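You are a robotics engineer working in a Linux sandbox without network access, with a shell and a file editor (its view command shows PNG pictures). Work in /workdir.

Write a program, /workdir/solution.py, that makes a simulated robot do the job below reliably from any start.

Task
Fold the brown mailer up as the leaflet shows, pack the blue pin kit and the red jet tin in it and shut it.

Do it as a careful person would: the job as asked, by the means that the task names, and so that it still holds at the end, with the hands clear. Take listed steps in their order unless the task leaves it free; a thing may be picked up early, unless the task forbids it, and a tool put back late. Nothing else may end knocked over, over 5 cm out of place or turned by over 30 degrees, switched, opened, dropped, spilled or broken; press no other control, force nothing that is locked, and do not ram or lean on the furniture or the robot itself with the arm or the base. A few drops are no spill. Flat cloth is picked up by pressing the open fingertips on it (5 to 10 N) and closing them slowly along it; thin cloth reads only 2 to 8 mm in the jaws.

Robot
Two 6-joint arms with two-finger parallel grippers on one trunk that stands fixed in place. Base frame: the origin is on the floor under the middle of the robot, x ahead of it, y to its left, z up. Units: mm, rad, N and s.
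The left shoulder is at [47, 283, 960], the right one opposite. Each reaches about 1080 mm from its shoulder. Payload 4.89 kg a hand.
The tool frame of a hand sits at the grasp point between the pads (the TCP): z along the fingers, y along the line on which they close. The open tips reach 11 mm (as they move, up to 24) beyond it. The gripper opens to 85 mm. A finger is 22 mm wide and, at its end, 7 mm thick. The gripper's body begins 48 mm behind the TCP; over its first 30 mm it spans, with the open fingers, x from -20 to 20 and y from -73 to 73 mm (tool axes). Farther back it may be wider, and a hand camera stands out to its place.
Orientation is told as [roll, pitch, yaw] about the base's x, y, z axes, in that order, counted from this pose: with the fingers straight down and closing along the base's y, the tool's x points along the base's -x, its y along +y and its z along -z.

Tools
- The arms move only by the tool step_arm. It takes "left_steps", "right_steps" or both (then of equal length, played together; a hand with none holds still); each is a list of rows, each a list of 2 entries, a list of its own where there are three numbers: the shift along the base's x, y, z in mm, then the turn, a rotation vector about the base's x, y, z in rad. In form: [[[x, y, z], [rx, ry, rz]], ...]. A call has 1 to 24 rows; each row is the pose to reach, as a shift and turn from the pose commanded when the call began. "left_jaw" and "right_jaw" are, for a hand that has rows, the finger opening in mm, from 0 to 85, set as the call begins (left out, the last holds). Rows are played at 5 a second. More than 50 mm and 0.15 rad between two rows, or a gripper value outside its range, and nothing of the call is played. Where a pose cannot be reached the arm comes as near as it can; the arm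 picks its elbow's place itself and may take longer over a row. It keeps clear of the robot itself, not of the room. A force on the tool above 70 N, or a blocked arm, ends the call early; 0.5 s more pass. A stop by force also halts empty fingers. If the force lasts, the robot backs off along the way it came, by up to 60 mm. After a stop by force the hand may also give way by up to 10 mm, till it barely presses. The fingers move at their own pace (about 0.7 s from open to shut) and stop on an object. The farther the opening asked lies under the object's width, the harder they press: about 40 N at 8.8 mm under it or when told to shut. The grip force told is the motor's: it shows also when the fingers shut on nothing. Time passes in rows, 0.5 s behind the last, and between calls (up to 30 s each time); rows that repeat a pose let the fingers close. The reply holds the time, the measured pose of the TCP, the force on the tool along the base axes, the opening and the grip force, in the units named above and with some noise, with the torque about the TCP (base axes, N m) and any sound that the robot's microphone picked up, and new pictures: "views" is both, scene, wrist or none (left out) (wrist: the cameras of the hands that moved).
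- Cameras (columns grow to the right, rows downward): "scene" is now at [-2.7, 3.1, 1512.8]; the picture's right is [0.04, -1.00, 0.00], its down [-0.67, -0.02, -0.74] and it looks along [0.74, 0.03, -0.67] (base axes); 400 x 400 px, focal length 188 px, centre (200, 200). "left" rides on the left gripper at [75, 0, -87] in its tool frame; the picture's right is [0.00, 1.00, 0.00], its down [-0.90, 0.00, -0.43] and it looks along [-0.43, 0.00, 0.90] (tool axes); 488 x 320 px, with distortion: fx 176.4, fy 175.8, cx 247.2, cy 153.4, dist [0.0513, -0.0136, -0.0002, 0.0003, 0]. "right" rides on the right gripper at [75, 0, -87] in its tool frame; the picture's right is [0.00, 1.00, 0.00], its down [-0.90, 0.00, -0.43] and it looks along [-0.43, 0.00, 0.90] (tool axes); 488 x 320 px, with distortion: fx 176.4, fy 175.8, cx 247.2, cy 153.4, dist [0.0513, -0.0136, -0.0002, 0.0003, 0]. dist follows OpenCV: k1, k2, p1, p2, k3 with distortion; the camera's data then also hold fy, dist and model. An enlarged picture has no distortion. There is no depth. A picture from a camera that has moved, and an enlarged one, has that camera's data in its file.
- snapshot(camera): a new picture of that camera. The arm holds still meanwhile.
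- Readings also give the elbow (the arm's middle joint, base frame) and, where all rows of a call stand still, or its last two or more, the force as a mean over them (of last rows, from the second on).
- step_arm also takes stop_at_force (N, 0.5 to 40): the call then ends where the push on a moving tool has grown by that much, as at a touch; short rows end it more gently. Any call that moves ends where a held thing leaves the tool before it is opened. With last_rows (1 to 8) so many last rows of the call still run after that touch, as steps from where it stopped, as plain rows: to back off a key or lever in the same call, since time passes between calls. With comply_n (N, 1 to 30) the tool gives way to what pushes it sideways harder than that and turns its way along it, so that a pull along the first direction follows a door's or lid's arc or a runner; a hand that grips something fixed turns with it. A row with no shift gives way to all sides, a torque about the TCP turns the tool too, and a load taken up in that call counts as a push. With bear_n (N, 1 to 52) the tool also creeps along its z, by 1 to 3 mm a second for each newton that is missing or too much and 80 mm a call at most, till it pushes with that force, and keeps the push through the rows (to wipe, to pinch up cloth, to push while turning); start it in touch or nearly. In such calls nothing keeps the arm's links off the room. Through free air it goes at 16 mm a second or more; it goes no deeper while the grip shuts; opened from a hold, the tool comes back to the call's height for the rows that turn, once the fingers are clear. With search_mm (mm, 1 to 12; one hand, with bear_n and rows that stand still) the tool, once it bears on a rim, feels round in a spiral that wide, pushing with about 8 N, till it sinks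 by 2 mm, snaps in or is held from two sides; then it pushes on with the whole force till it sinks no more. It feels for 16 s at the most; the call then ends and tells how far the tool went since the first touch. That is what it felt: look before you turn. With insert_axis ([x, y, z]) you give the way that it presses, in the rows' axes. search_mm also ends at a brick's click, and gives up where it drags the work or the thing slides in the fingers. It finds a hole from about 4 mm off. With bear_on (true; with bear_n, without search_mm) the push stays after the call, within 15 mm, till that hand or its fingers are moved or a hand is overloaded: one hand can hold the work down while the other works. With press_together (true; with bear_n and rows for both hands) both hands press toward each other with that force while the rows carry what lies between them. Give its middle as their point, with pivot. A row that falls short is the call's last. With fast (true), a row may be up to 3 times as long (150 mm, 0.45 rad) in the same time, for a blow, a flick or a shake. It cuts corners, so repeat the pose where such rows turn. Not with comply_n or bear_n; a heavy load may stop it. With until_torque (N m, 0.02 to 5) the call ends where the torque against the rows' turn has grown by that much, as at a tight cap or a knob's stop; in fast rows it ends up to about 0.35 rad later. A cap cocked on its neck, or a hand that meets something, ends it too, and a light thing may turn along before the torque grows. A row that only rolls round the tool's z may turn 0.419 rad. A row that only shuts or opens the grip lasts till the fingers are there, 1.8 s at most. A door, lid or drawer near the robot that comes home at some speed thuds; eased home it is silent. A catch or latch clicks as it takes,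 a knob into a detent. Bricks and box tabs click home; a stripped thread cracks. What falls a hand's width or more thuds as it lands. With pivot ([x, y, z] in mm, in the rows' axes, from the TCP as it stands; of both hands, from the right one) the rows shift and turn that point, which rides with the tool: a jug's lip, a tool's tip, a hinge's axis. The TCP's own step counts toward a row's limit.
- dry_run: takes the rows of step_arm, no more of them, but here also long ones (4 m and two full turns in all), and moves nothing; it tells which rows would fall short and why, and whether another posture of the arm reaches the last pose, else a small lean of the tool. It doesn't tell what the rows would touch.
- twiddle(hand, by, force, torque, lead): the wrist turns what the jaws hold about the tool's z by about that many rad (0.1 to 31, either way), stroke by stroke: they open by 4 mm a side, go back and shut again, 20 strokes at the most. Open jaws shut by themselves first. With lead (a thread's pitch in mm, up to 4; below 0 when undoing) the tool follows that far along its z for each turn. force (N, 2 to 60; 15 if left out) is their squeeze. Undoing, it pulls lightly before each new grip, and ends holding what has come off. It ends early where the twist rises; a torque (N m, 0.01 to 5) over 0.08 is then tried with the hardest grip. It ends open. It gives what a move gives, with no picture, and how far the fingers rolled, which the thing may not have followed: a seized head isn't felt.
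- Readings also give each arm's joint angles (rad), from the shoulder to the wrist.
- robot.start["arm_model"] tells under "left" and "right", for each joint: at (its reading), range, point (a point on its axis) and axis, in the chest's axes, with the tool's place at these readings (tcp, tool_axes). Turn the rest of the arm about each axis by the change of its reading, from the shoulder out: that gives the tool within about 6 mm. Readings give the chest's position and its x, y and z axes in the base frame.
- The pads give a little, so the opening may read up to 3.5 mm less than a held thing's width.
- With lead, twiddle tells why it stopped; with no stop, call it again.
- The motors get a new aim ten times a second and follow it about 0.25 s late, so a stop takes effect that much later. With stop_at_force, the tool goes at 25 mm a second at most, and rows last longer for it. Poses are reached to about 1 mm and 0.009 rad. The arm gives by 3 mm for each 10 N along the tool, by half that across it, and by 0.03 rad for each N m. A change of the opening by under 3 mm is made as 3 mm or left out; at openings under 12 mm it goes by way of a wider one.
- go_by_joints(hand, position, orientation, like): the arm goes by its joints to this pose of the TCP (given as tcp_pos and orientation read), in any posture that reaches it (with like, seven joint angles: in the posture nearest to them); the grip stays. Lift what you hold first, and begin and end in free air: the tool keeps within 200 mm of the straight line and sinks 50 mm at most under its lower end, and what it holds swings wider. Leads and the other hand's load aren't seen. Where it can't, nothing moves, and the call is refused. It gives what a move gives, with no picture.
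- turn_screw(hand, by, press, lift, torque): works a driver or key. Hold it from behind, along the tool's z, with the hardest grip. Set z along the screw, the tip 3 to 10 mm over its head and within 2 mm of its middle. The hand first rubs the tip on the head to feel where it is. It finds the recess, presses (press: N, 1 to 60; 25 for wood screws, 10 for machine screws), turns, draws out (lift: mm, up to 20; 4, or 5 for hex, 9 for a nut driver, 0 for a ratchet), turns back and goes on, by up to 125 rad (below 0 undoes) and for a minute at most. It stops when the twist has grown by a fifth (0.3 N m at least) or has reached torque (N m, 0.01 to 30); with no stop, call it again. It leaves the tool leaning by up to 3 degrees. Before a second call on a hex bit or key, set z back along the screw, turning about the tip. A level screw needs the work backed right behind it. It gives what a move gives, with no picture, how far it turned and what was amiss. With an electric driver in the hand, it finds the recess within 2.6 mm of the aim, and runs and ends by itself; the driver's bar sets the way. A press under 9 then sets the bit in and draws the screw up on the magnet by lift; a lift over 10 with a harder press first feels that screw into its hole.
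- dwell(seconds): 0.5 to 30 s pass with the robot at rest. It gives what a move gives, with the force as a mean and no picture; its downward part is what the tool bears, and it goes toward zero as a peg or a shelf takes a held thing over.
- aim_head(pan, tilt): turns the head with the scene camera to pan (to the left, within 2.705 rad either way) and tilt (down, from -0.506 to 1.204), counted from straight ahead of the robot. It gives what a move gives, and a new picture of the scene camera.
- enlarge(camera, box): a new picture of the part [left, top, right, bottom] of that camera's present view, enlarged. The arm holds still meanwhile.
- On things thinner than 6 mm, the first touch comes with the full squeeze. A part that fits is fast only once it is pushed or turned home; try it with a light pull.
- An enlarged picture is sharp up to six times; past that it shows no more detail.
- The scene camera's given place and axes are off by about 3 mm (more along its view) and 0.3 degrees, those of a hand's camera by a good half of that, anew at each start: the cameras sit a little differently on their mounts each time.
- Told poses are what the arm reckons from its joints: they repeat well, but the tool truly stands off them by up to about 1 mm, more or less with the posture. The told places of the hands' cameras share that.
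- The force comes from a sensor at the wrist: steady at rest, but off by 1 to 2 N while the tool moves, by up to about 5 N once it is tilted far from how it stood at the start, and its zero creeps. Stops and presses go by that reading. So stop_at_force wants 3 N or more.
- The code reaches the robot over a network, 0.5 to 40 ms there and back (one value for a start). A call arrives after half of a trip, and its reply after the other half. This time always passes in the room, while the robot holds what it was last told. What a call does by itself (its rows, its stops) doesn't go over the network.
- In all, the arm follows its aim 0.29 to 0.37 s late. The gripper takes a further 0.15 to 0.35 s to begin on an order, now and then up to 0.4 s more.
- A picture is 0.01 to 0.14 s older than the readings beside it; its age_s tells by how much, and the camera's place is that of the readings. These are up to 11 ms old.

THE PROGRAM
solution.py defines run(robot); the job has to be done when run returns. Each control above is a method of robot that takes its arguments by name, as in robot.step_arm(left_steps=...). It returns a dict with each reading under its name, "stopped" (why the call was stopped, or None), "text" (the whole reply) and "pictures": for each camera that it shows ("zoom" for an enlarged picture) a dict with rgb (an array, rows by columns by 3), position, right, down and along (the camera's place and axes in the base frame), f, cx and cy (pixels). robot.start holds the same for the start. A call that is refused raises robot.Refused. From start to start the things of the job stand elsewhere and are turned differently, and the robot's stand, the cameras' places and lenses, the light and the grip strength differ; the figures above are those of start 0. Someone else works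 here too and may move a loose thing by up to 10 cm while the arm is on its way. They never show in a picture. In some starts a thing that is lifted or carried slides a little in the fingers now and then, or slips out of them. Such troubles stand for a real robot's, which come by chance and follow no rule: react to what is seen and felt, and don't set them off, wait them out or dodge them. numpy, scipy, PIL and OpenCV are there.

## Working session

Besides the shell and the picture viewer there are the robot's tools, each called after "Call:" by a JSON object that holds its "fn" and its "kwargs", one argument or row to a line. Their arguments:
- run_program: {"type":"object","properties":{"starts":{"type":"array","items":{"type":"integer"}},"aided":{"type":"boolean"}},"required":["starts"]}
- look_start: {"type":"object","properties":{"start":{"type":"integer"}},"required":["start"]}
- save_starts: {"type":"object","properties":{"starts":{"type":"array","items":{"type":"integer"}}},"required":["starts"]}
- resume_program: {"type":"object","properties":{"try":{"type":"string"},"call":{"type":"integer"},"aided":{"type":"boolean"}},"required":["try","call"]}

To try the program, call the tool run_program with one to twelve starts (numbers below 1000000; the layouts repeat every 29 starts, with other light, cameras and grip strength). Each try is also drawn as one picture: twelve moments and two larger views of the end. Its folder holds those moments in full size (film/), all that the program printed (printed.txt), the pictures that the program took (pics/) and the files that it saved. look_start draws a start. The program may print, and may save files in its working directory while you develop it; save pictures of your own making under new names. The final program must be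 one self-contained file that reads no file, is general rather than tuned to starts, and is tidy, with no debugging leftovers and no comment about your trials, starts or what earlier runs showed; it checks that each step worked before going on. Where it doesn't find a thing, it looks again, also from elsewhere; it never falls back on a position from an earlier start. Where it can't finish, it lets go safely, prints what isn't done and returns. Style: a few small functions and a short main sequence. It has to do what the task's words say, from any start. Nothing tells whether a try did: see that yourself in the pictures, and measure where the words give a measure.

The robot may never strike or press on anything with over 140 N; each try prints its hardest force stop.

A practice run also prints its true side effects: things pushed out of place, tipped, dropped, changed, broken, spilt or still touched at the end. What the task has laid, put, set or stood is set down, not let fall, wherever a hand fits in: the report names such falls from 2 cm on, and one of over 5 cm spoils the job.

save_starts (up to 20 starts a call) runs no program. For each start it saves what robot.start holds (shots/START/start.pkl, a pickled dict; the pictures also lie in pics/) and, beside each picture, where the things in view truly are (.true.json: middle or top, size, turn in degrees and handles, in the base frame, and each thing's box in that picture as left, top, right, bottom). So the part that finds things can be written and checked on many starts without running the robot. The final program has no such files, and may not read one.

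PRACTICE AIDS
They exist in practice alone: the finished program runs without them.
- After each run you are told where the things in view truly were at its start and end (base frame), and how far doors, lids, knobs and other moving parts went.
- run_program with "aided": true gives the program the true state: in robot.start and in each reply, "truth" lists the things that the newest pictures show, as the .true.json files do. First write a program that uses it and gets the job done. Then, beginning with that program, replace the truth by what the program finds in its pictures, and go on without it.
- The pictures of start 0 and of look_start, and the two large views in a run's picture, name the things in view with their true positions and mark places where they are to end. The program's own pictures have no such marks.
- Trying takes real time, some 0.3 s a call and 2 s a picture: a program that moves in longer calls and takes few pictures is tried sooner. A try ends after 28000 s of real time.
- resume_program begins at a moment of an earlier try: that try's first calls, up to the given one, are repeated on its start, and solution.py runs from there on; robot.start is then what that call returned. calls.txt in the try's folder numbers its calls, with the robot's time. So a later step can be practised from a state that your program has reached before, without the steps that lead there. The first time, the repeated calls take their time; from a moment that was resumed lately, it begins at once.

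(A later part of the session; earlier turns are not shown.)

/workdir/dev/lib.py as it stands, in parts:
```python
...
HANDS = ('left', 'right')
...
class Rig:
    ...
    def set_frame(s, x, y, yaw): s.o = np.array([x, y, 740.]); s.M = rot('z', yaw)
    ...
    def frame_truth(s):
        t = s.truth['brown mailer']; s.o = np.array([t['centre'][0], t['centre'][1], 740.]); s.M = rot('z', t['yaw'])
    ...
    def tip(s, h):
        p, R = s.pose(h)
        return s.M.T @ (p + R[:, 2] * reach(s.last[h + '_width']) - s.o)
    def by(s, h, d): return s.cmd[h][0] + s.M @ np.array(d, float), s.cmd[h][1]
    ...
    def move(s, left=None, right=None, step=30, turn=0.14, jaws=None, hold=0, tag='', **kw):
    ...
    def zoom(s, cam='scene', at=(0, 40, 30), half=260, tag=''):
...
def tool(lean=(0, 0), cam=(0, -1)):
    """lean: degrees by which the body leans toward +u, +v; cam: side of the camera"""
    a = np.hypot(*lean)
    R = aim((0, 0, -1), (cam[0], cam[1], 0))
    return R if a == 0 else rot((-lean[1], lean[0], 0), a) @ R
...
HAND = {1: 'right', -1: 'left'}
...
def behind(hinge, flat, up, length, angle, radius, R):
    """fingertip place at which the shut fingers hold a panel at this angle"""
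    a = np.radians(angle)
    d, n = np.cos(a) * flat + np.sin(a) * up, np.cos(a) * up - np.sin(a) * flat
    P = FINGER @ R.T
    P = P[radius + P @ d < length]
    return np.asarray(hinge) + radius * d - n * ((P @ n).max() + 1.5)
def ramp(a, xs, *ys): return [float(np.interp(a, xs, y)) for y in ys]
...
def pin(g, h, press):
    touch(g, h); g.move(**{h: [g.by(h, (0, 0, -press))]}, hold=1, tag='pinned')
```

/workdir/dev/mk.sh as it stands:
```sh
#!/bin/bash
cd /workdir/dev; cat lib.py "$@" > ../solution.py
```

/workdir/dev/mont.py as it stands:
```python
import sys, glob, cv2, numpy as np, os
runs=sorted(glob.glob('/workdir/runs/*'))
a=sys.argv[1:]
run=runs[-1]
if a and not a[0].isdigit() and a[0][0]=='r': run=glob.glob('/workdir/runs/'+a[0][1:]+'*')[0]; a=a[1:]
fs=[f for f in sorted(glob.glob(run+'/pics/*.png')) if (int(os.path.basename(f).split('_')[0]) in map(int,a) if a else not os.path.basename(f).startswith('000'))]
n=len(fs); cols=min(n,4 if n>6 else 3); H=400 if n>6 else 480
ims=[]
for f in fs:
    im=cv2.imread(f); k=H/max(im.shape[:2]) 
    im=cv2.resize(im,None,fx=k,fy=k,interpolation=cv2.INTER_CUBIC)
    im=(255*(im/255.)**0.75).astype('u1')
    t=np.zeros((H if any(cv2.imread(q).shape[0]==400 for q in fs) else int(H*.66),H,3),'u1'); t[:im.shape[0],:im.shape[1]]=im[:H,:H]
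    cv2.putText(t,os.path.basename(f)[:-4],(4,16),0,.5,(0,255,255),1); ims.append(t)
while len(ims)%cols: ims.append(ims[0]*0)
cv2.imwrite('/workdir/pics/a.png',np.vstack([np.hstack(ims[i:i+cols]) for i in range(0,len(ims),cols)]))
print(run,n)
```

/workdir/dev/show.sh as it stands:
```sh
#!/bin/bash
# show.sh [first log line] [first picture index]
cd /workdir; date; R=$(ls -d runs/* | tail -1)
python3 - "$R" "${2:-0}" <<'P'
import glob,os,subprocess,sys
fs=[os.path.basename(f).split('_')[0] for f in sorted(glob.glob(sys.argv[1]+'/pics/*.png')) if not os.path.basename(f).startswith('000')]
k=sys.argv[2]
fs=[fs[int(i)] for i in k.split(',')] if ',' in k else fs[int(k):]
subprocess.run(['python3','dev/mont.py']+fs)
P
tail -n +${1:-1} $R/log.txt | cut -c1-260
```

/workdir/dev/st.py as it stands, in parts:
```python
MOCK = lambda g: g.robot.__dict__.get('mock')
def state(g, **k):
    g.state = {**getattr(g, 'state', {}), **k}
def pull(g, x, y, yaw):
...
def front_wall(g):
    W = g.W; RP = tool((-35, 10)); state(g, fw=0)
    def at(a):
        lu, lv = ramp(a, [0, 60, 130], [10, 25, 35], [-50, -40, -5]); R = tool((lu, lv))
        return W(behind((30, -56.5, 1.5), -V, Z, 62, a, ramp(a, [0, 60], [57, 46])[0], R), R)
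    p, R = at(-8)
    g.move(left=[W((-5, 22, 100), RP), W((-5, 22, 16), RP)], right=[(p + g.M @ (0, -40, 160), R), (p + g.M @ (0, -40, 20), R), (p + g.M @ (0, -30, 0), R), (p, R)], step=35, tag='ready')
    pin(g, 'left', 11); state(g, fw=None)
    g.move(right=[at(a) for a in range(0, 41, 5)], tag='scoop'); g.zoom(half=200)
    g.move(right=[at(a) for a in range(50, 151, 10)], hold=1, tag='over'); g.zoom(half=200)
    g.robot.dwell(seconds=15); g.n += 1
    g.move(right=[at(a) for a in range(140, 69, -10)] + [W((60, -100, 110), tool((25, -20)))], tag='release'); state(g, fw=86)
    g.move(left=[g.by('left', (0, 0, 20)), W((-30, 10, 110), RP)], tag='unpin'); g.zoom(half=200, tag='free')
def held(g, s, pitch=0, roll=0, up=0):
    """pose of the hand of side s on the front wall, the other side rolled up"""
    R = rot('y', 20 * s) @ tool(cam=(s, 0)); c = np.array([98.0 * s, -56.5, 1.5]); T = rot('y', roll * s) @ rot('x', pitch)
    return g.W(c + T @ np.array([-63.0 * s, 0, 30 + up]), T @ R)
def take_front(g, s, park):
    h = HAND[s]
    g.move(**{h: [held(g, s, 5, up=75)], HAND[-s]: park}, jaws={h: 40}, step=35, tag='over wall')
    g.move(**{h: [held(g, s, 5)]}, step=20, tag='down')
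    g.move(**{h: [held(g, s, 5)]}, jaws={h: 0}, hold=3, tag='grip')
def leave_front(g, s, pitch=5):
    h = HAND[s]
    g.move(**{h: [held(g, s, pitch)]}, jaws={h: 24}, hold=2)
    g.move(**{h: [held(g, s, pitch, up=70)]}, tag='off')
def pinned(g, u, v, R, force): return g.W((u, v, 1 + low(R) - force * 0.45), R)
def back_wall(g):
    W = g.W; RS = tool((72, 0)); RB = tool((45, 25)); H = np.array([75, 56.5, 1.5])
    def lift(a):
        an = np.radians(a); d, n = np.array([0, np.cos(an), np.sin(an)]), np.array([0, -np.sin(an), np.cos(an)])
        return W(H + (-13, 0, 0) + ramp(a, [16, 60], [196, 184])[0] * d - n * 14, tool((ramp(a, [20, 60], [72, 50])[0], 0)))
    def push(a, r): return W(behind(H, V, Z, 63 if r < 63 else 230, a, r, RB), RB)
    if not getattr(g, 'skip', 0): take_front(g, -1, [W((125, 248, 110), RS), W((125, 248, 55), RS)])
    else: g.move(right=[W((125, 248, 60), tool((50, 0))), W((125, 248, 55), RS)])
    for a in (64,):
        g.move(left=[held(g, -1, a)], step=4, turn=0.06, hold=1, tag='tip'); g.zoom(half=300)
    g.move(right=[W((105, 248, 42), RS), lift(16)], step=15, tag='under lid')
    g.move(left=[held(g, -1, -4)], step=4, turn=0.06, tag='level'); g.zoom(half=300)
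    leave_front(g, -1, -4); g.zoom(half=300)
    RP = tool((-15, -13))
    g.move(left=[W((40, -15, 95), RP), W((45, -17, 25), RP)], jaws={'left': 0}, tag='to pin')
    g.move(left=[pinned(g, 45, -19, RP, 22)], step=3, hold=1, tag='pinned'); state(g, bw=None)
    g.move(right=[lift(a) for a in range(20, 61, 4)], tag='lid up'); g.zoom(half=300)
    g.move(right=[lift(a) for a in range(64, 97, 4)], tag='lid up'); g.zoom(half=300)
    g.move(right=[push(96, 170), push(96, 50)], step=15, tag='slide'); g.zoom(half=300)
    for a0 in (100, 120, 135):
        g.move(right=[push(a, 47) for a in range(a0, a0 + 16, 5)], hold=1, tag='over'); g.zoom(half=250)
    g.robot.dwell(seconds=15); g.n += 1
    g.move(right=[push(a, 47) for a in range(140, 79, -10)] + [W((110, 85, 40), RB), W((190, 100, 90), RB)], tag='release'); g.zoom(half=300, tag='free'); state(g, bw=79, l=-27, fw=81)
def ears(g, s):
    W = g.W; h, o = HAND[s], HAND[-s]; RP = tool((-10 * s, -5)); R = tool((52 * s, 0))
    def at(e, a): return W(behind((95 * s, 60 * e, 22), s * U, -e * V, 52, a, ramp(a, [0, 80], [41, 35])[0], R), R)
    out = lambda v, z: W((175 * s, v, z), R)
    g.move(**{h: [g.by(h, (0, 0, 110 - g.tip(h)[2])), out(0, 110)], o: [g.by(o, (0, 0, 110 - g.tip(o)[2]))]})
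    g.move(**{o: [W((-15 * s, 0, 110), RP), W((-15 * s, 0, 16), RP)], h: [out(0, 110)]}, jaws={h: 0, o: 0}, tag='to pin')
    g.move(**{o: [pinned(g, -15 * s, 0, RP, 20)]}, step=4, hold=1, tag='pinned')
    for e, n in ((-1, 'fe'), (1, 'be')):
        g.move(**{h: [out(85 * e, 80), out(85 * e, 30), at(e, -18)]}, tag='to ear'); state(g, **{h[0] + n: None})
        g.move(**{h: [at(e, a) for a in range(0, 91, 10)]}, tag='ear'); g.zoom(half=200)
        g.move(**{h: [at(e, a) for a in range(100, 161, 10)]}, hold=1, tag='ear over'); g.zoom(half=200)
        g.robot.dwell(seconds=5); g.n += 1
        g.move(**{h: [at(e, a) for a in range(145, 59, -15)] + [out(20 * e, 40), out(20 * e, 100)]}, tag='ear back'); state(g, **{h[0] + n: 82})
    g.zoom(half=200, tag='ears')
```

View /workdir/pics/a.png

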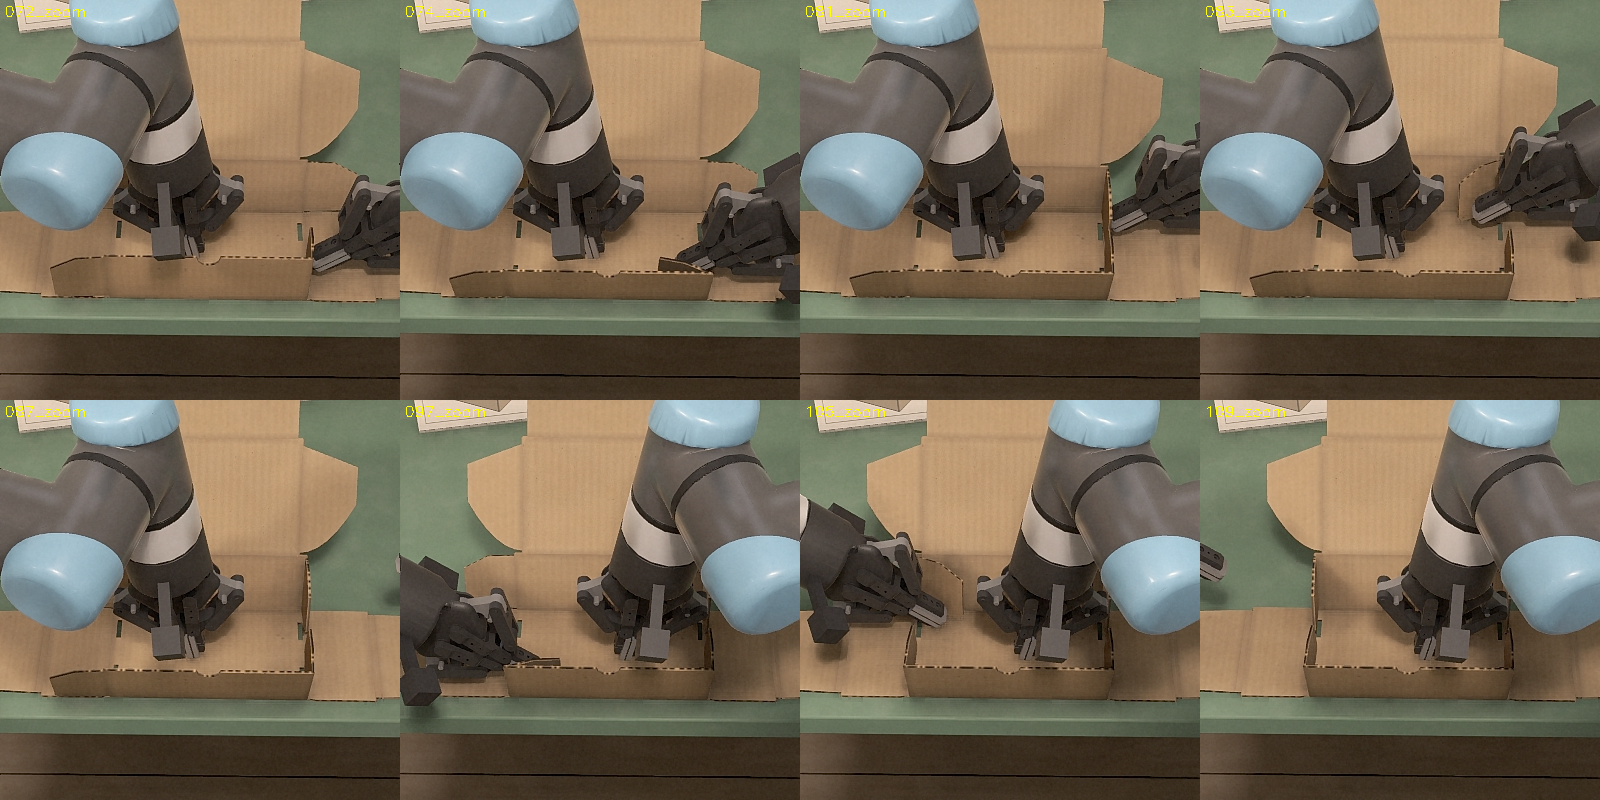

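```bash
cd /workdir/dev; cat >> st.py <<'E'
def side(g, s):
    W = g.W; h, o = HAND[s], HAND[-s]; R = tool((50 * s, 0))
    def lift(a, r=116):
        an = np.radians(a); gap = ramp(a, [0, 50], [10, 7])[0]
        return W((s * (98.2 + r * np.cos(an) + gap * np.sin(an)), 0, max(8, 1.5 + r * np.sin(an) - gap * np.cos(an))), R)
    def jaw(lean, z, w, out=1.5):
        a = np.radians(lean)
        return W((s * (99.7 + out - w / 2 * np.cos(a)), 0, z + w / 2 * np.sin(a)), tool((lean * s, 0)), w)
    g.move(**{k: [g.by(k, (0, 0, 120 - g.tip(k)[2]))] for k in HANDS})
    take_front(g, -s, [W((200 * s, 0, 120), R), W((255 * s, 0, 100), R), W((255 * s, 0, 30), R)]); state(g, **{h[0] + 'ow': None})
    g.move(**{o: [held(g, -s, 4, 10)]}, step=4, turn=0.04, hold=1, tag='tip'); g.zoom(half=260)
    g.move(**{h: [W((245 * s, 0, 9), R), lift(0)]}, step=12, tag='under')
    g.move(**{o: [held(g, -s, 4)], h: [lift(14)]}, step=4, turn=0.04, tag='level')
    g.move(**{h: [lift(a) for a in range(20, 86, 5)]}, tag='flap up'); g.zoom(half=260)
    g.move(**{h: [lift(80, 75)]}, step=10)
    g.move(**{h: [jaw(58, 45, 50, 20), jaw(58, 42, 50)]}, step=6, jaws={h: 50}, tag='spread'); g.zoom(half=200)
    g.move(**{h: [jaw(a, 42, 50) for a in range(52, 29, -4)]}, tag='roll'); g.zoom(half=200)
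    g.move(**{h: [jaw(a, 42, 50) for a in range(28, -1, -4)]}, tag='roll'); g.zoom(half=200)
    for w, z in ((44, 35), (38, 29), (32, 24), (26, 20), (20, 18), (14, 16)):
        g.move(**{h: [jaw(0, z, w)]}, jaws={h: w}, step=20, hold=1, tag='close')
        if w in (32, 14): g.zoom(half=200)
    g.move(**{h: [jaw(0, 16, 9.7, 0)]}, jaws={h: 0}, hold=3, tag='pinch'); g.zoom(half=200)
    g.move(**{h: [jaw(0, 13, 9.7, 0)]}, hold=1, tag='press'); g.zoom(half=200)
    g.move(**{h: [jaw(0, 13, 9.7, 0)]}, jaws={h: 24}, hold=2, tag='open')
    g.move(**{h: [jaw(0, 100, 9.7, 0)]}, tag='up'); state(g, **{h[0] + k: 90 for k in ('ow', 'wt', 'iw')})
    leave_front(g, -s); g.zoom(half=200, tag='free')
E
python3 - <<'E'
s=open('st.py').read()
s=s.replace("for a in range(100, 161, 10)]}, hold=1, tag='ear over')","for a in range(100, 161, 11)]}, hold=1, tag='ear over')")
s=s.replace("    g.zoom(half=200, tag='ears')","    g.move(**{o: [g.by(o, (0, 0, 30))]}); g.zoom(half=200, tag='ears')")
open('st.py','w').write(s)
E
cat > e6.py <<'E'
def run(robot):
    g = Rig(robot); g.set_frame(632, 0, -90); state(g, bw=73, l=-27, fw=77, rfe=90, lfe=90, rbe=90, lbe=90)
    if MOCK(g): g.move(right=[g.W((15, 0, 5), tool((10, -5)))], left=[g.W((-175, 20, 90), tool((-52, 0)))], jaws=dict(left=0, right=0))
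    else:
        g.cmd['right'] = pinned(g, 15, 0, tool((10, -5)), 20); g.cmd['left'] = g.W((-175, 20, 90), tool((-52, 0)))
    side(g, 1)
    if MOCK(g): side(g, -1)
E
./mk.sh st.py e6.py; python3 mock.py 2; tail -1 ../runs/018_start2/calls.txt
```

```text
5 grip | card=-1 left link fw row1
6 tip | card=-1 left link fw row1
8 level | card=-1 left link fw row3
20 pinch | card=-0 right link rbe row1
21 press | card=-0 right link rbe row1
24  | card=4 left link fw row1
29 grip | card=-1 right link fw row1
30 tip | card=-1 right link fw row1
31 under | table=-1 left link
32 level | table=4 left link; card=-1 right link fw row3
44 pinch | card=-0 left link lfe row1
45 press | card=-0 left link lfe row1
48  | card=4 right link fw row1
84 186.1 s enlarge
```

```bash
cd /workdir/dev; sed -i "s/HAND\[-s\]: park}, jaws={h: 40}/HAND[-s]: park}, jaws={h: 40, HAND[-s]: 0}/" st.py; ./mk.sh st.py e6.py
```

```text
(no output)
```

Call:
{"fn": "resume_program", "kwargs": {
  "try": "runs/018_start2",
  "call": 84,
  "aided": true
}}

```text
start 2: the program ran to its end; ended at 240 s after 35 calls; force stops 0; side effects: none; picture: runs/019_start2/film.png
truly, at the start (base frame, mm): brown mailer middle [708.0, 0.0, 741.0], turned -85.0 degrees; blue pin kit middle [789.0, 340.0, 749.0], turned -41.0 degrees; brown mailer inside top [712.0, 0.0, 743.0], turned -85.0 degrees; red jet tin middle [772.0, -315.0, 749.0], turned 118.0 degrees; brown mailer left inner wall middle [692.0, 199.0, 741.0], turned to 0.0 degrees (shut 90.0, open 0.0); brown mailer left wall top middle [695.0, 164.0, 741.0], turned to 0.0 degrees (shut 90.0, open 0.0); brown mailer left outer wall middle [698.0, 130.0, 741.0], turned to -0.0 degrees (shut 90.0, open 0.0); brown mailer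 left front ear middle [612.0, 113.0, 741.0], turned to -0.0 degrees (shut 90.0, open 0.0); brown mailer left back ear middle [785.0, 127.0, 741.0], turned to 0.0 degrees (shut 90.0, open 0.0); brown mailer left lid wing middle [874.0, 124.0, 741.0], turned to 0.0 degrees (shut 90.0, open 0.0); brown mailer right front ear middle [632.0, -127.0, 741.0], turned to -0.0 degrees (shut 90.0, open 0.0); brown mailer right inner wall middle [725.0, -198.0, 741.0], turned to 0.0 degrees (shut 90.0, open 0.0); brown mailer right wall top middle [722.0, -164.0, 741.0], turned to 0.0 degrees (shut 90.0, open 0.0); brown mailer right outer wall middle [719.0, -129.0, 741.0], turned to -0.0 degrees (shut 90.0, open 0.0); brown mailer front wall middle [621.0, -7.0, 741.0], turned to 0.0 degrees (shut 90.0, open 0.0); brown mailer back wall middle [796.0, 7.0, 741.0], turned to -0.0 degrees (shut 90.0, open 0.0)
truly, at the end (base frame, mm): brown mailer middle [632.0, 1.0, 741.0], turned -90.0 degrees; blue pin kit middle [789.0, 340.0, 749.0], turned -41.0 degrees; brown mailer inside top [636.0, 1.0, 743.0], turned -90.0 degrees; red jet tin middle [772.0, -315.0, 749.0], turned 118.0 degrees; brown mailer right inner wall middle [632.0, -112.0, 813.0], turned to 67.0 degrees (shut 90.0, open 0.0); brown mailer right wall top middle [632.0, -138.0, 794.0], turned to 31.0 degrees (shut 90.0, open 0.0); brown mailer right front ear middle [596.0, -94.0, 775.0], turned to 90.3 degrees (shut 90.0, open 0.0); brown mailer right back ear middle [673.0, -95.0, 777.0], turned to 87.4 degrees (shut 90.0, open 0.0); brown mailer right outer wall middle [632.0, -118.0, 766.0], turned to 50.6 degrees (shut 90.0, open 0.0); brown mailer front wall middle [571.0, 1.0, 772.0], turned to 81.9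 degrees (shut 90.0, open 0.0); brown mailer left front ear middle [596.0, 94.0, 775.0], turned to 93.6 degrees (shut 90.0, open 0.0); brown mailer right lid wing middle [743.0, -110.0, 843.0], turned to 0.8 degrees (shut 90.0, open 0.0); brown mailer back wall middle [697.0, 1.0, 772.0], turned to 74.2 degrees (shut 90.0, open 0.0); brown mailer left back ear middle [673.0, 95.0, 777.0], turned to 91.3 degrees (shut 90.0, open 0.0); brown mailer lid middle [743.0, 1.0, 842.0], turned to -27.2 degrees (shut 90.0, open 0.0); brown mailer left outer wall middle [632.0, 131.0, 742.0], turned to 0.5 degrees (shut 90.0, open 0.0)
truly, parts that move: brown mailer left inner wall turns from 90 (shut) to 0 (open) degrees: 0 at the start, 0 to 0.3 on the way, 0.2 at the end; brown mailer left wall top turns from 90 (shut) to 0 (open) degrees: 0 at the start, 0 to 0.9 on the way, 0.9 at the end; brown mailer left outer wall turns from 90 (shut) to 0 (open) degrees: -0 at the start, -0 to 8.6 on the way, 0.5 at the end; brown mailer left front ear turns from 90 (shut) to 0 (open) degrees: -0 at the start, -1.4 to 160.2 on the way, 93.6 at the end; brown mailer left back ear turns from 90 (shut) to 0 (open) degrees: 0 at the start, -4.3 to 156.4 on the way, 91.3 at the end; brown mailer left lid wing turns from 90 (shut) to 0 (open) degrees: 0 at the start, 0 to 0.1 on the way, 0 at the end; brown mailer right front ear turns from 90 (shut) to 0 (open) degrees: -0 at the start, -1.3 to 154.5 on the way, 90.3 at the end; brown mailer right inner wall turns from 90 (shut) to 0 (open) degrees: 0 at the start, 0 to 112.4 on the way, 67 at the end
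```

```bash
cd /workdir; dev/show.sh 1 -10,-9,-8,-7,-6,-5,-3,-1
```

```text
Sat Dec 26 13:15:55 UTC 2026
/workdir/runs/019_start2 8
1  t188 l[-175.0,19.9,119.5] w0 F[0.6,-0.8,1.0] r[14.7,-1.1,110.6] w0 F[-0.1,-0.3,-0.1]  
2 over wall t192 l[-35.2,-65.3,107.9] w40 F[-0.9,-0.2,0.9] r[254.9,-1.2,29.9] w0 F[2.0,-0.7,0.7]  
3 down t194 l[-35.3,-58.6,33.0] w40 F[0.1,-0.7,1.3] rF[1.8,-0.7,0.9] 
4 grip t196 l[-34.8,-58.6,31.4] w3 F[0.3,-0.5,1.3] rF[1.9,-0.7,0.8] 
5 tip t198 l[-41.5,-58.6,42.4] w3 F[0.2,-0.6,2.0] rF[1.9,-0.9,0.9] 
7 PIC  bw=72 fw=86 lbe=91 lfe=94 low=9 l=-27 rbe=89 rfe=90 ([-3.0,0.0,19.0],-90.0,10)
8 under t200 lF[0.1,-0.7,2.3] r[214.5,-1.3,8.4] w0 F[1.7,-1.0,0.3] 
9 level t201 l[-34.8,-58.3,31.8] w3 F[-1.0,-0.5,1.6] r[213.0,-1.2,21.0] w0 F[2.7,-0.1,-0.2]  
10 flap up t205 lF[-0.8,-0.9,1.1] r[115.6,-1.1,116.7] w0 F[2.3,-0.7,0.1] 
11 PIC  bw=72 fw=85 lbe=91 lfe=94 rbe=89 rfe=90 riw=6 row=78 rwt=6 ([-1.0,1.0,2.0],-90.0,0)
12  t206 lF[-1.7,-0.6,1.0] r[118.6,-1.0,74.8] w0 F[2.2,-1.1,0.6] 
13 spread t208 lF[-3.2,-0.3,0.9] r[89.1,-0.9,64.5] w51 F[5.9,-1.1,2.6] 
14 PIC  bw=72 fw=85 lbe=91 lfe=94 l=-27 rbe=96 rfe=110 riw=11 row=92 rwt=33 ([-2.0,1.0,2.0],-90.0,0)
15 roll t210 lF[-2.5,0.0,0.2] r[80.5,-1.1,58.2] w52 F[2.5,-1.8,5.2] 
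16 PIC  bw=73 fw=85 lbe=91 lfe=94 l=-27 rbe=103 rfe=108 riw=18 row=91 rwt=64 ([-2.0,1.0,2.0],-89.0,0)
17 roll t213 lF[-1.1,0.6,-0.1] r[76.4,-0.9,46.0] w53 F[1.6,-0.7,5.7] 
18 PIC  bw=73 fw=85 lbe=91 lfe=94 l=-27 rbe=98 rfe=90 riw=52 row=90 rwt=56 ([-1.0,1.0,2.0],-89.0,0)
19 close t215 lF[-1.0,0.5,-0.1] r[79.3,-0.6,40.7] w48 F[1.0,0.4,8.4] 
20 close t217 lF[-1.1,1.2,-0.2] r[81.4,-0.6,38.2] w46 F[0.6,-0.8,15.3] 
21 close t218 lF[1.3,1.1,1.7] r[81.6,-0.6,34.9] w48 F[-8.4,-0.8,18.4] 
22 PIC  bw=73 fw=85 lbe=91 lfe=94 l=-27 rbe=89 rfe=90 riw=106 row=89 rwt=36 ([-1.0,1.0,2.0],-90.0,1)
23 close t220 lF[7.9,2.2,0.2] r[83.1,-1.0,29.9] w50 F[-12.9,-2.5,13.4] 
24 close t221 lF[12.4,3.0,-0.2] r[84.8,-1.1,27.5] w51 F[-16.7,-1.8,12.2] 
25 close t222 lF[17.3,4.7,-1.2] r[87.0,-2.1,24.2] w52 F[-19.6,-2.9,8.6] 
26 PIC  bw=73 fw=85 lbe=91 lfe=94 l=-27 rbe=89 rfe=90 riw=109 row=89 rwt=34 ([5.0,1.0,2.0],-91.0,1)
27 pinch t228 lF[17.8,4.7,-0.9] r[87.8,-2.3,24.0] w51 F[-19.1,-3.9,8.8] 
28 PIC  bw=74 fw=85 lbe=91 lfe=94 l=-27 rbe=89 rfe=90 riw=111 row=89 rwt=34 ([6.0,1.0,2.0],-91.0,1)
29 press t229 lF[17.3,5.0,-1.0] r[87.7,-2.1,20.9] w52 F[-17.6,-3.7,8.1] 
30 PIC  bw=74 fw=85 lbe=91 lfe=94 l=-27 rbe=89 rfe=90 riw=111 row=89 rwt=34 ([6.0,2.0,2.0],-91.0,1)
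31 open t237 lF[2.9,-0.4,0.6] r[82.4,-3.5,20.8] w52 F[-2.5,0.0,0.2] 
32 up t238 lF[0.4,-0.6,0.6] r[95.2,-1.3,94.2] w25 F[0.2,0.4,0.1]  stopped in row 3 (right hand): the held thing left the tool; the commanded pose is now the measured one
33  t239 l[-34.7,-59.6,32.2] w24 F[-0.1,-0.6,1.0] rF[0.2,0.6,0.0] 
34 off t240 l[-35.3,-65.6,101.5] w24 F[0.2,-0.3,0.6] rF[0.1,0.5,0.0] 
35 PIC free bw=74 fw=82 lbe=91 lfe=94 l=-27 rbe=87 rfe=90 riw=67 row=51 rwt=31 ([-1.0,0.0,1.0],-90.0,0)
```

View /workdir/pics/a.png

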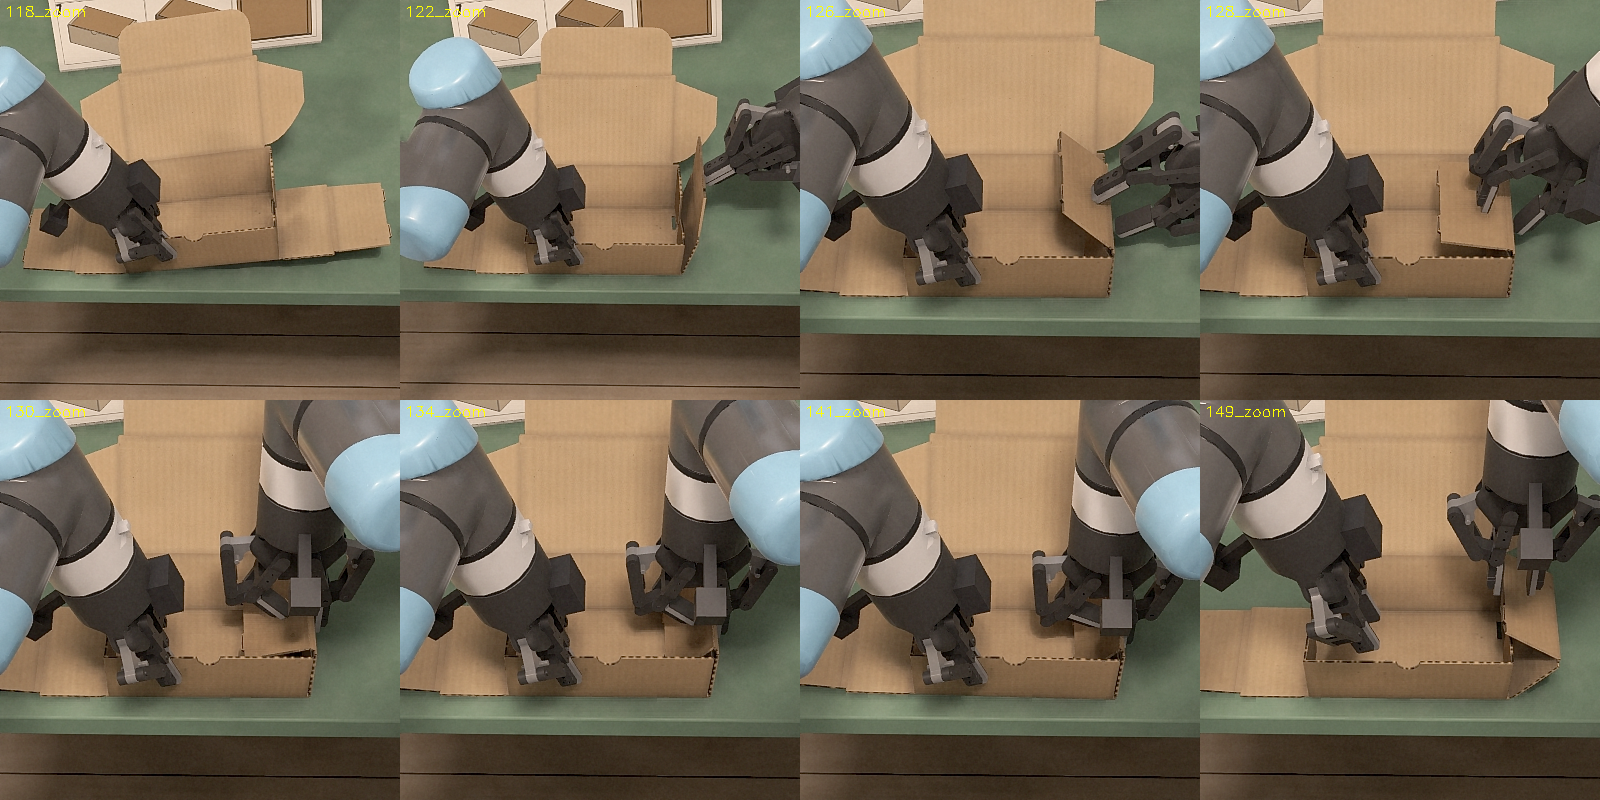

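```bash
cd /workdir/dev; python3 - <<'E'
s=open('st.py').read()
a=s.index("    g.move(**{h: [lift(80, 75)]}")
b=s.index("    g.move(**{h: [jaw(0, 16, 9.7, 0)]}, jaws")
s=s[:a]+'''    def crease(a):
        R = tool((ramp(a, [0, 100], [50, 25])[0] * s, 0))
        return W(behind((s * ramp(a, [0, 100], [99.5, 96])[0], 0, 66), Z, -s * U, 60, a, 45, R), R)
    g.move(**{h: [crease(a) for a in range(0, 101, 10)]}, tag='crease'); g.zoom(half=200)
    g.move(**{h: [crease(a) for a in range(90, 19, -14)] + [W((135 * s, 0, 100), tool((58 * s, 0))), jaw(58, 50, 0, 55)]}, tag='back'); g.zoom(half=200)
    g.move(**{h: [jaw(58, 30, 62, 55)]}, jaws={h: 62}, hold=1)
    g.move(**{h: [jaw(58, 39, 62, 20), jaw(58, 39, 62)]}, step=6, tag='spread'); g.zoom(half=200)
    g.move(**{h: [jaw(48.6, 21, 62)]}, step=4, tag='roll'); g.zoom(half=200)
    for w, a, z in ((54, 42, 22), (46, 34, 22.5), (38, 26.5, 22.5), (30.5, 18, 21.5), (23, 10, 21), (17, 4, 19)):
        g.move(**{h: [jaw(a, z, w)]}, jaws={h: w}, turn=0.08, hold=1, tag='close')
        if w in (46, 30.5, 17): g.zoom(half=200)
'''+s[b:]
s=s.replace("jaws={h: 24}, hold=2, tag='open')","jaws={h: 20}, hold=2, tag='open')")
open('st.py','w').write(s)
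E
./mk.sh st.py e6.py; python3 mock.py 2
```

```text
5 grip | card=-1 left link fw row1
6 tip | card=-1 left link fw row1
8 level | card=-1 left link fw row3
21 pinch | card=-0 right link rbe row1
22 press | card=-0 right link rbe row1
25  | card=4 left link fw row1
30 grip | card=-1 right link fw row1
31 tip | card=-1 right link fw row1
33 level | card=-1 right link fw row3
46 pinch | card=-0 left link lfe row1
47 press | card=-0 left link lfe row1
50  | card=4 right link fw row1
```

Call:
{"fn": "resume_program", "kwargs": {
  "try": "runs/018_start2",
  "call": 84,
  "aided": true
}}

```text
start 2: the program ran to its end; ended at 235 s after 38 calls; force stops 0; side effects: none; picture: runs/020_start2/film.png
truly, at the start (base frame, mm): brown mailer middle [708.0, 0.0, 741.0], turned -85.0 degrees; blue pin kit middle [789.0, 340.0, 749.0], turned -41.0 degrees; brown mailer inside top [712.0, 0.0, 743.0], turned -85.0 degrees; red jet tin middle [772.0, -315.0, 749.0], turned 118.0 degrees; brown mailer left inner wall middle [692.0, 199.0, 741.0], turned to 0.0 degrees (shut 90.0, open 0.0); brown mailer left wall top middle [695.0, 164.0, 741.0], turned to 0.0 degrees (shut 90.0, open 0.0); brown mailer left outer wall middle [698.0, 130.0, 741.0], turned to -0.0 degrees (shut 90.0, open 0.0); brown mailer left front ear middle [612.0, 113.0, 741.0], turned to -0.0 degrees (shut 90.0, open 0.0); brown mailer left back ear middle [785.0, 127.0, 741.0], turned to 0.0 degrees (shut 90.0, open 0.0); brown mailer left lid wing middle [874.0, 124.0, 741.0], turned to 0.0 degrees (shut 90.0, open 0.0); brown mailer right front ear middle [632.0, -127.0, 741.0], turned to -0.0 degrees (shut 90.0, open 0.0); brown mailer right inner wall middle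 [725.0, -198.0, 741.0], turned to 0.0 degrees (shut 90.0, open 0.0); brown mailer right wall top middle [722.0, -164.0, 741.0], turned to 0.0 degrees (shut 90.0, open 0.0); brown mailer right outer wall middle [719.0, -129.0, 741.0], turned to -0.0 degrees (shut 90.0, open 0.0); brown mailer front wall middle [621.0, -7.0, 741.0], turned to 0.0 degrees (shut 90.0, open 0.0); brown mailer back wall middle [796.0, 7.0, 741.0], turned to -0.0 degrees (shut 90.0, open 0.0)
truly, at the end (base frame, mm): brown mailer middle [634.0, -2.0, 741.0], turned -90.0 degrees; blue pin kit middle [789.0, 340.0, 749.0], turned -41.0 degrees; brown mailer inside top [638.0, -2.0, 743.0], turned -90.0 degrees; red jet tin middle [772.0, -315.0, 749.0], turned 118.0 degrees; brown mailer right inner wall middle [634.0, -115.0, 814.0], turned to 66.4 degrees (shut 90.0, open 0.0); brown mailer right wall top middle [634.0, -141.0, 794.0], turned to 30.3 degrees (shut 90.0, open 0.0); brown mailer right front ear middle [598.0, -97.0, 775.0], turned to 90.3 degrees (shut 90.0, open 0.0); brown mailer right back ear middle [676.0, -99.0, 778.0], turned to 86.5 degrees (shut 90.0, open 0.0); brown mailer right outer wall middle [634.0, -121.0, 766.0], turned to 50.7 degrees (shut 90.0, open 0.0); brown mailer front wall middle [573.0, -2.0, 772.0], turned to 81.9 degrees (shut 90.0, open 0.0); brown mailer left front ear middle [598.0, 91.0, 775.0], turned to 93.5 degrees (shut 90.0, open 0.0); brown mailer right lid wing middle [749.0, -112.0, 841.0], turned to 0.8 degrees (shut 90.0, open 0.0); brown mailer back wall middle [700.0, -2.0, 772.0], turned to 72.6 degrees (shut 90.0, open 0.0); brown mailer left back ear middle [676.0, 92.0, 778.0], turned to 91.2 degrees (shut 90.0, open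 0.0); brown mailer lid middle [748.0, -2.0, 841.0], turned to -27.3 degrees (shut 90.0, open 0.0); brown mailer left outer wall middle [634.0, 128.0, 742.0], turned to 0.4 degrees (shut 90.0, open 0.0)
truly, parts that move: brown mailer left inner wall turns from 90 (shut) to 0 (open) degrees: 0 at the start, 0 to 0.1 on the way, 0.1 at the end; brown mailer left wall top turns from 90 (shut) to 0 (open) degrees: 0 at the start, 0 to 0.4 on the way, 0.3 at the end; brown mailer left outer wall turns from 90 (shut) to 0 (open) degrees: -0 at the start, -0 to 9.8 on the way, 0.4 at the end; brown mailer left front ear turns from 90 (shut) to 0 (open) degrees: -0 at the start, -0 to 93.8 on the way, 93.5 at the end; brown mailer left back ear turns from 90 (shut) to 0 (open) degrees: 0 at the start, 0 to 91.5 on the way, 91.2 at the end; brown mailer left lid wing turns from 90 (shut) to 0 (open) degrees: 0 at the start, 0 to 0 on the way, 0 at the end; brown mailer right front ear turns from 90 (shut) to 0 (open) degrees: -0 at the start, -0 to 95.9 on the way, 90.3 at the end; brown mailer right inner wall turns from 90 (shut) to 0 (open) degrees: 0 at the start, 0 to 115.3 on the way, 66.4 at the end
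```

```bash
cd /workdir; dev/show.sh 10 -10,-8,-7,-6,-5,-4,-3,-1
```

```text
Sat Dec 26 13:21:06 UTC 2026
/workdir/runs/020_start2 8
11 PIC  bw=72 fw=86 lbe=91 lfe=94 rbe=89 rfe=90 riw=5 row=78 rwt=6 ([-2.0,0.0,2.0],-90.0,0)
12 crease t208 lF[-1.4,-0.2,-0.1] r[51.5,-0.7,65.5] w0 F[2.4,-0.8,4.7] 
13 PIC  bw=72 fw=86 lbe=91 lfe=94 l=-27 rbe=100 rfe=96 riw=37 row=91 rwt=61 ([-2.0,0.0,2.0],-90.0,0)
14 back t210 lF[-0.4,-1.0,1.2] r[155.0,-1.1,51.0] w0 F[1.7,-1.4,0.6] 
15 PIC  bw=72 fw=85 lbe=91 lfe=94 rbe=89 rfe=90 riw=15 row=47 rwt=30 ([-1.0,0.0,2.0],-90.0,0)
16  t212 lF[-0.2,-0.5,1.3] r[138.6,-1.3,56.8] w62 F[2.4,-0.7,0.9] 
17 spread t215 lF[-0.7,-0.2,0.9] r[85.4,-1.4,65.8] w62 F[2.8,-0.9,1.2] 
18 PIC  bw=72 fw=85 lbe=91 lfe=94 rbe=89 rfe=90 riw=17 row=89 rwt=35 ([-1.0,0.0,2.0],-90.0,0)
19 roll t217 lF[-1.0,-0.7,1.1] r[81.9,-0.7,45.8] w62 F[1.4,-0.9,2.9] 
20 PIC  bw=72 fw=86 lbe=91 lfe=94 rbe=90 rfe=90 riw=32 row=87 rwt=61 ([-1.0,0.0,1.0],-90.0,0)
21 close t218 lF[-0.9,0.6,-0.6] r[82.0,-0.7,41.9] w55 F[0.9,-1.4,3.3] 
22 close t219 lF[-0.4,0.8,-0.6] r[82.2,-0.7,37.6] w46 F[0.9,-1.4,4.6] 
23 PIC  bw=72 fw=86 lbe=91 lfe=94 rbe=91 rfe=90 riw=73 row=89 rwt=51 ([-1.0,0.0,1.0],-90.0,0)
24 close t220 lF[-0.8,0.0,0.2] r[84.4,-0.7,35.3] w40 F[-0.8,-0.8,7.3] 
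25 close t222 lF[1.8,1.1,-1.2] r[84.5,-0.3,35.0] w32 F[-4.4,-1.8,16.1] 
26 PIC  bw=73 fw=85 lbe=91 lfe=94 rbe=89 rfe=90 riw=102 row=89 rwt=40 ([-1.0,0.0,1.0],-90.0,0)
27 close t223 lF[2.2,0.8,-0.7] r[85.5,-0.2,34.6] w28 F[-7.4,-2.9,23.5] 
28 close t225 lF[4.2,0.6,0.4] r[87.4,-0.2,33.9] w24 F[-12.3,-3.4,27.2] 
29 PIC  bw=74 fw=85 lbe=91 lfe=94 rbe=89 rfe=90 riw=114 row=90 rwt=40 ([-1.0,0.0,2.0],-90.0,0)
30 pinch t226 lF[3.6,1.5,0.1] r[88.8,0.0,32.8] w21 F[-11.0,-6.4,34.1] 
31 PIC  bw=74 fw=85 lbe=91 lfe=94 rbe=89 rfe=90 riw=115 row=90 rwt=44 ([0.0,1.0,2.0],-90.0,0)
32 press t228 lF[3.8,1.8,-0.8] r[89.6,-0.0,32.2] w20 F[-10.0,-7.8,38.0] 
33 PIC  bw=75 fw=85 lbe=91 lfe=94 rbe=89 rfe=90 riw=115 row=90 rwt=46 ([0.0,1.0,2.0],-90.0,0)
34 open t230 lF[4.1,0.8,0.8] r[87.2,0.5,35.1] w26 F[-5.4,-1.7,6.4] 
35 up t232 lF[0.6,-0.0,1.7] r[95.1,-1.3,100.3] w20 F[0.0,0.2,0.5]  stopped in row 3 (right hand): the held thing left the tool; the commanded pose is now the measured one
36  t233 l[-35.1,-58.3,35.4] w24 F[0.1,-0.4,1.0] rF[-0.1,0.3,0.3] 
37 off t235 l[-35.3,-64.4,104.6] w24 F[-0.7,-0.9,0.4] rF[-0.1,0.3,0.3] 
38 PIC free bw=73 fw=82 lbe=91 lfe=94 l=-27 rbe=86 rfe=90 riw=66 row=51 rwt=30 ([2.0,2.0,1.0],-90.0,0)
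```

View /workdir/pics/a.png

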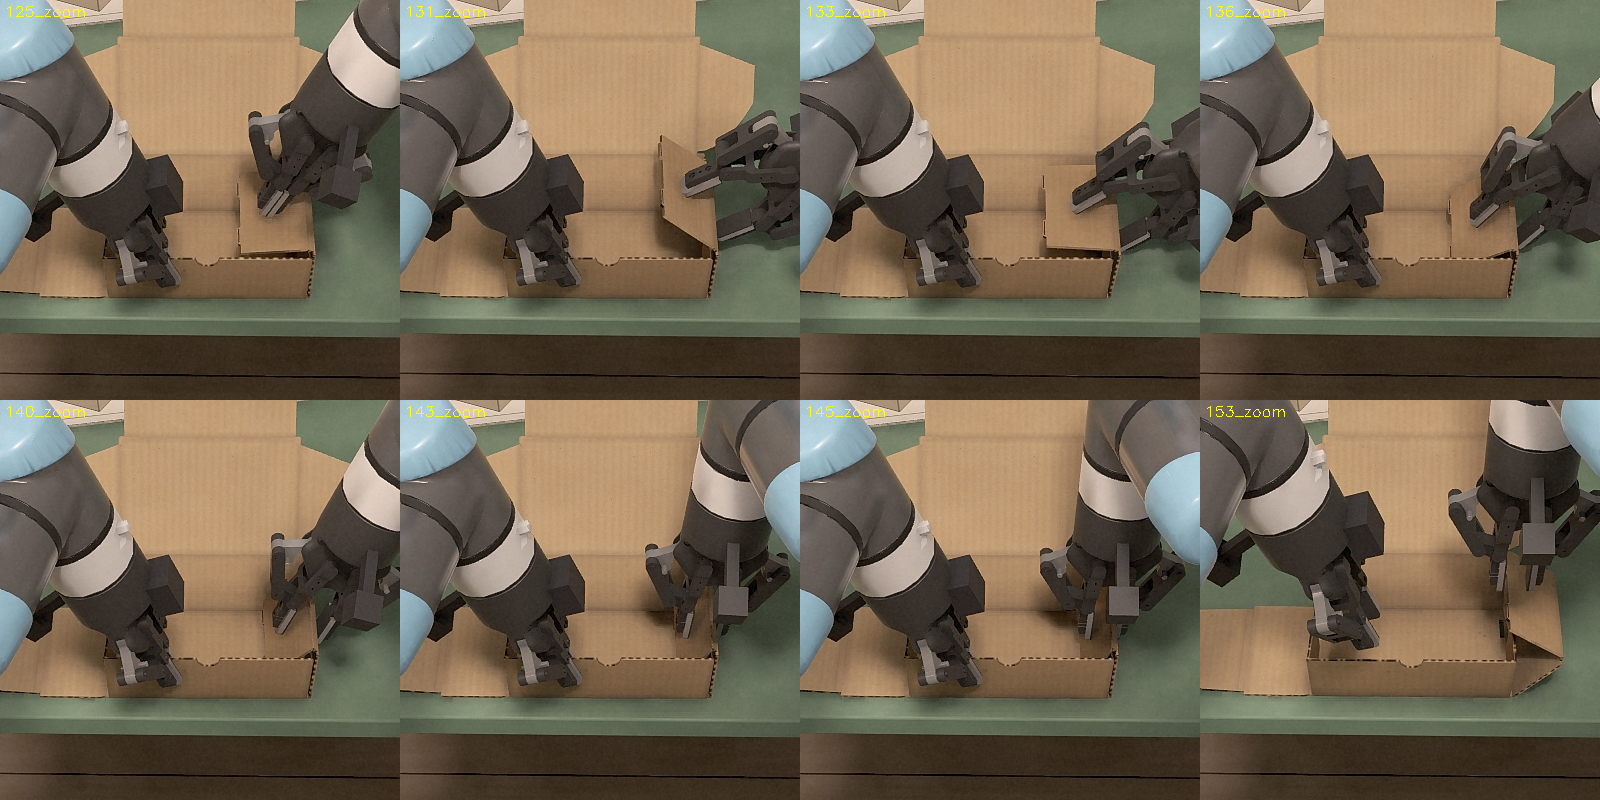

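```bash
cd /workdir/dev; python3 - <<'E'
s=open('st.py').read()
s=s.replace("""hold=1, tag='over'); g.zoom(half=200)
    g.robot.dwell(seconds=15); g.n += 1""","""hold=1, tag='over'); g.zoom(half=200)
    for a in (155, 160): g.move(right=[at(a)], hold=1, tag='more'); g.zoom(half=200)
    g.robot.dwell(seconds=6); g.n += 1""")
s=s.replace("""    for a0 in (100, 120, 135):
        g.move(right=[push(a, 47) for a in range(a0, a0 + 16, 5)], hold=1, tag='over'); g.zoom(half=250)
    g.robot.dwell(seconds=15); g.n += 1""","""    g.move(right=[push(a, 47) for a in range(100, 151, 5)], hold=1, tag='over')
    for a in (156, 162): g.move(right=[push(a, 47)], hold=1, tag='more'); g.zoom(half=250)
    g.robot.dwell(seconds=6); g.n += 1""")
s=s.replace("step=35, tag='ready')\n    pin(g, 'left', 11)","step=35, tag='ready')\n    g.move(left=[pinned(g, -5, 22, RP, 24)], step=4, hold=1, tag='pinned')")
for t in ("tag='scoop')","tag='lid up')","tag='slide')","tag='ear')","tag='ear over')","hold=1, tag='tip')","tag='flap up')","tag='back')","tag='level')"):
    for hh in (200,260,300): s=s.replace(t+"; g.zoom(half=%d)"%hh,t)
s=s.replace("leave_front(g, -1, -4); g.zoom(half=300)","leave_front(g, -1, -4)")
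s=s.replace("""    g.move(**{o: [g.by(o, (0, 0, 30))]}); g.zoom(half=200, tag='ears')""","""    if s < 0:
        R = tool((60 * s, 0)); g.zoom(half=200, tag='ears')
        g.move(**{h: [W((185 * s, 150, 90), R), W((122 * s, 150, 88), R), W((122 * s, 118, 108), R), W((122 * s, 85, 124), R)]}, step=20, hold=2, tag='nudge'); g.zoom(half=200)
        g.move(**{h: [W((122 * s, 125, 105), R), W((185 * s, 130, 110), R)]}, step=20)
    g.move(**{o: [g.by(o, (0, 0, 30))]}); g.zoom(half=200, tag='ears')""")
s=s.replace("    g.move(**{h: [jaw(0, 100, 9.7, 0)]}, tag='up')","    for _ in range(2):\n        if not g.move(**{h: [jaw(0, 100, 9.7, 0)]}, tag='up')['stopped']: break\n    pass")
open('st.py','w').write(s)
E
cat > e5.py <<'E'
def run(robot):
    g = Rig(robot); g.frame_truth()
    pull(g, 628, 0, -90); g.zoom()
    up = (lambda: 0) if MOCK(g) else g.frame_truth
    up(); front_wall(g); up(); back_wall(g); up(); ears(g, 1); ears(g, -1); up(); side(g, 1)
E
./mk.sh st.py e5.py; python3 mock.py 2
```

```text
7 pinned | table=0 left link
16 grip | card=-0 left link fw row1
17 tip | card=-1 left link fw row1
19 level | card=-1 left link fw row13
20  | card=4 left link fw row1
23 pinned | card=2 left body fw row9
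54 nudge | card=-0 left link llw row13
55  | card=-1 left link llw row1
60 grip | card=-0 left link fw row1
61 tip | card=-0 left link fw row3
63 level | card=-1 left link fw row3
75 close | card=3 right link rbe row1
76 pinch | card=-1 right link rbe row1
77 press | card=-1 right link rfe row1
78 open | card=3 right link rbe row1
```

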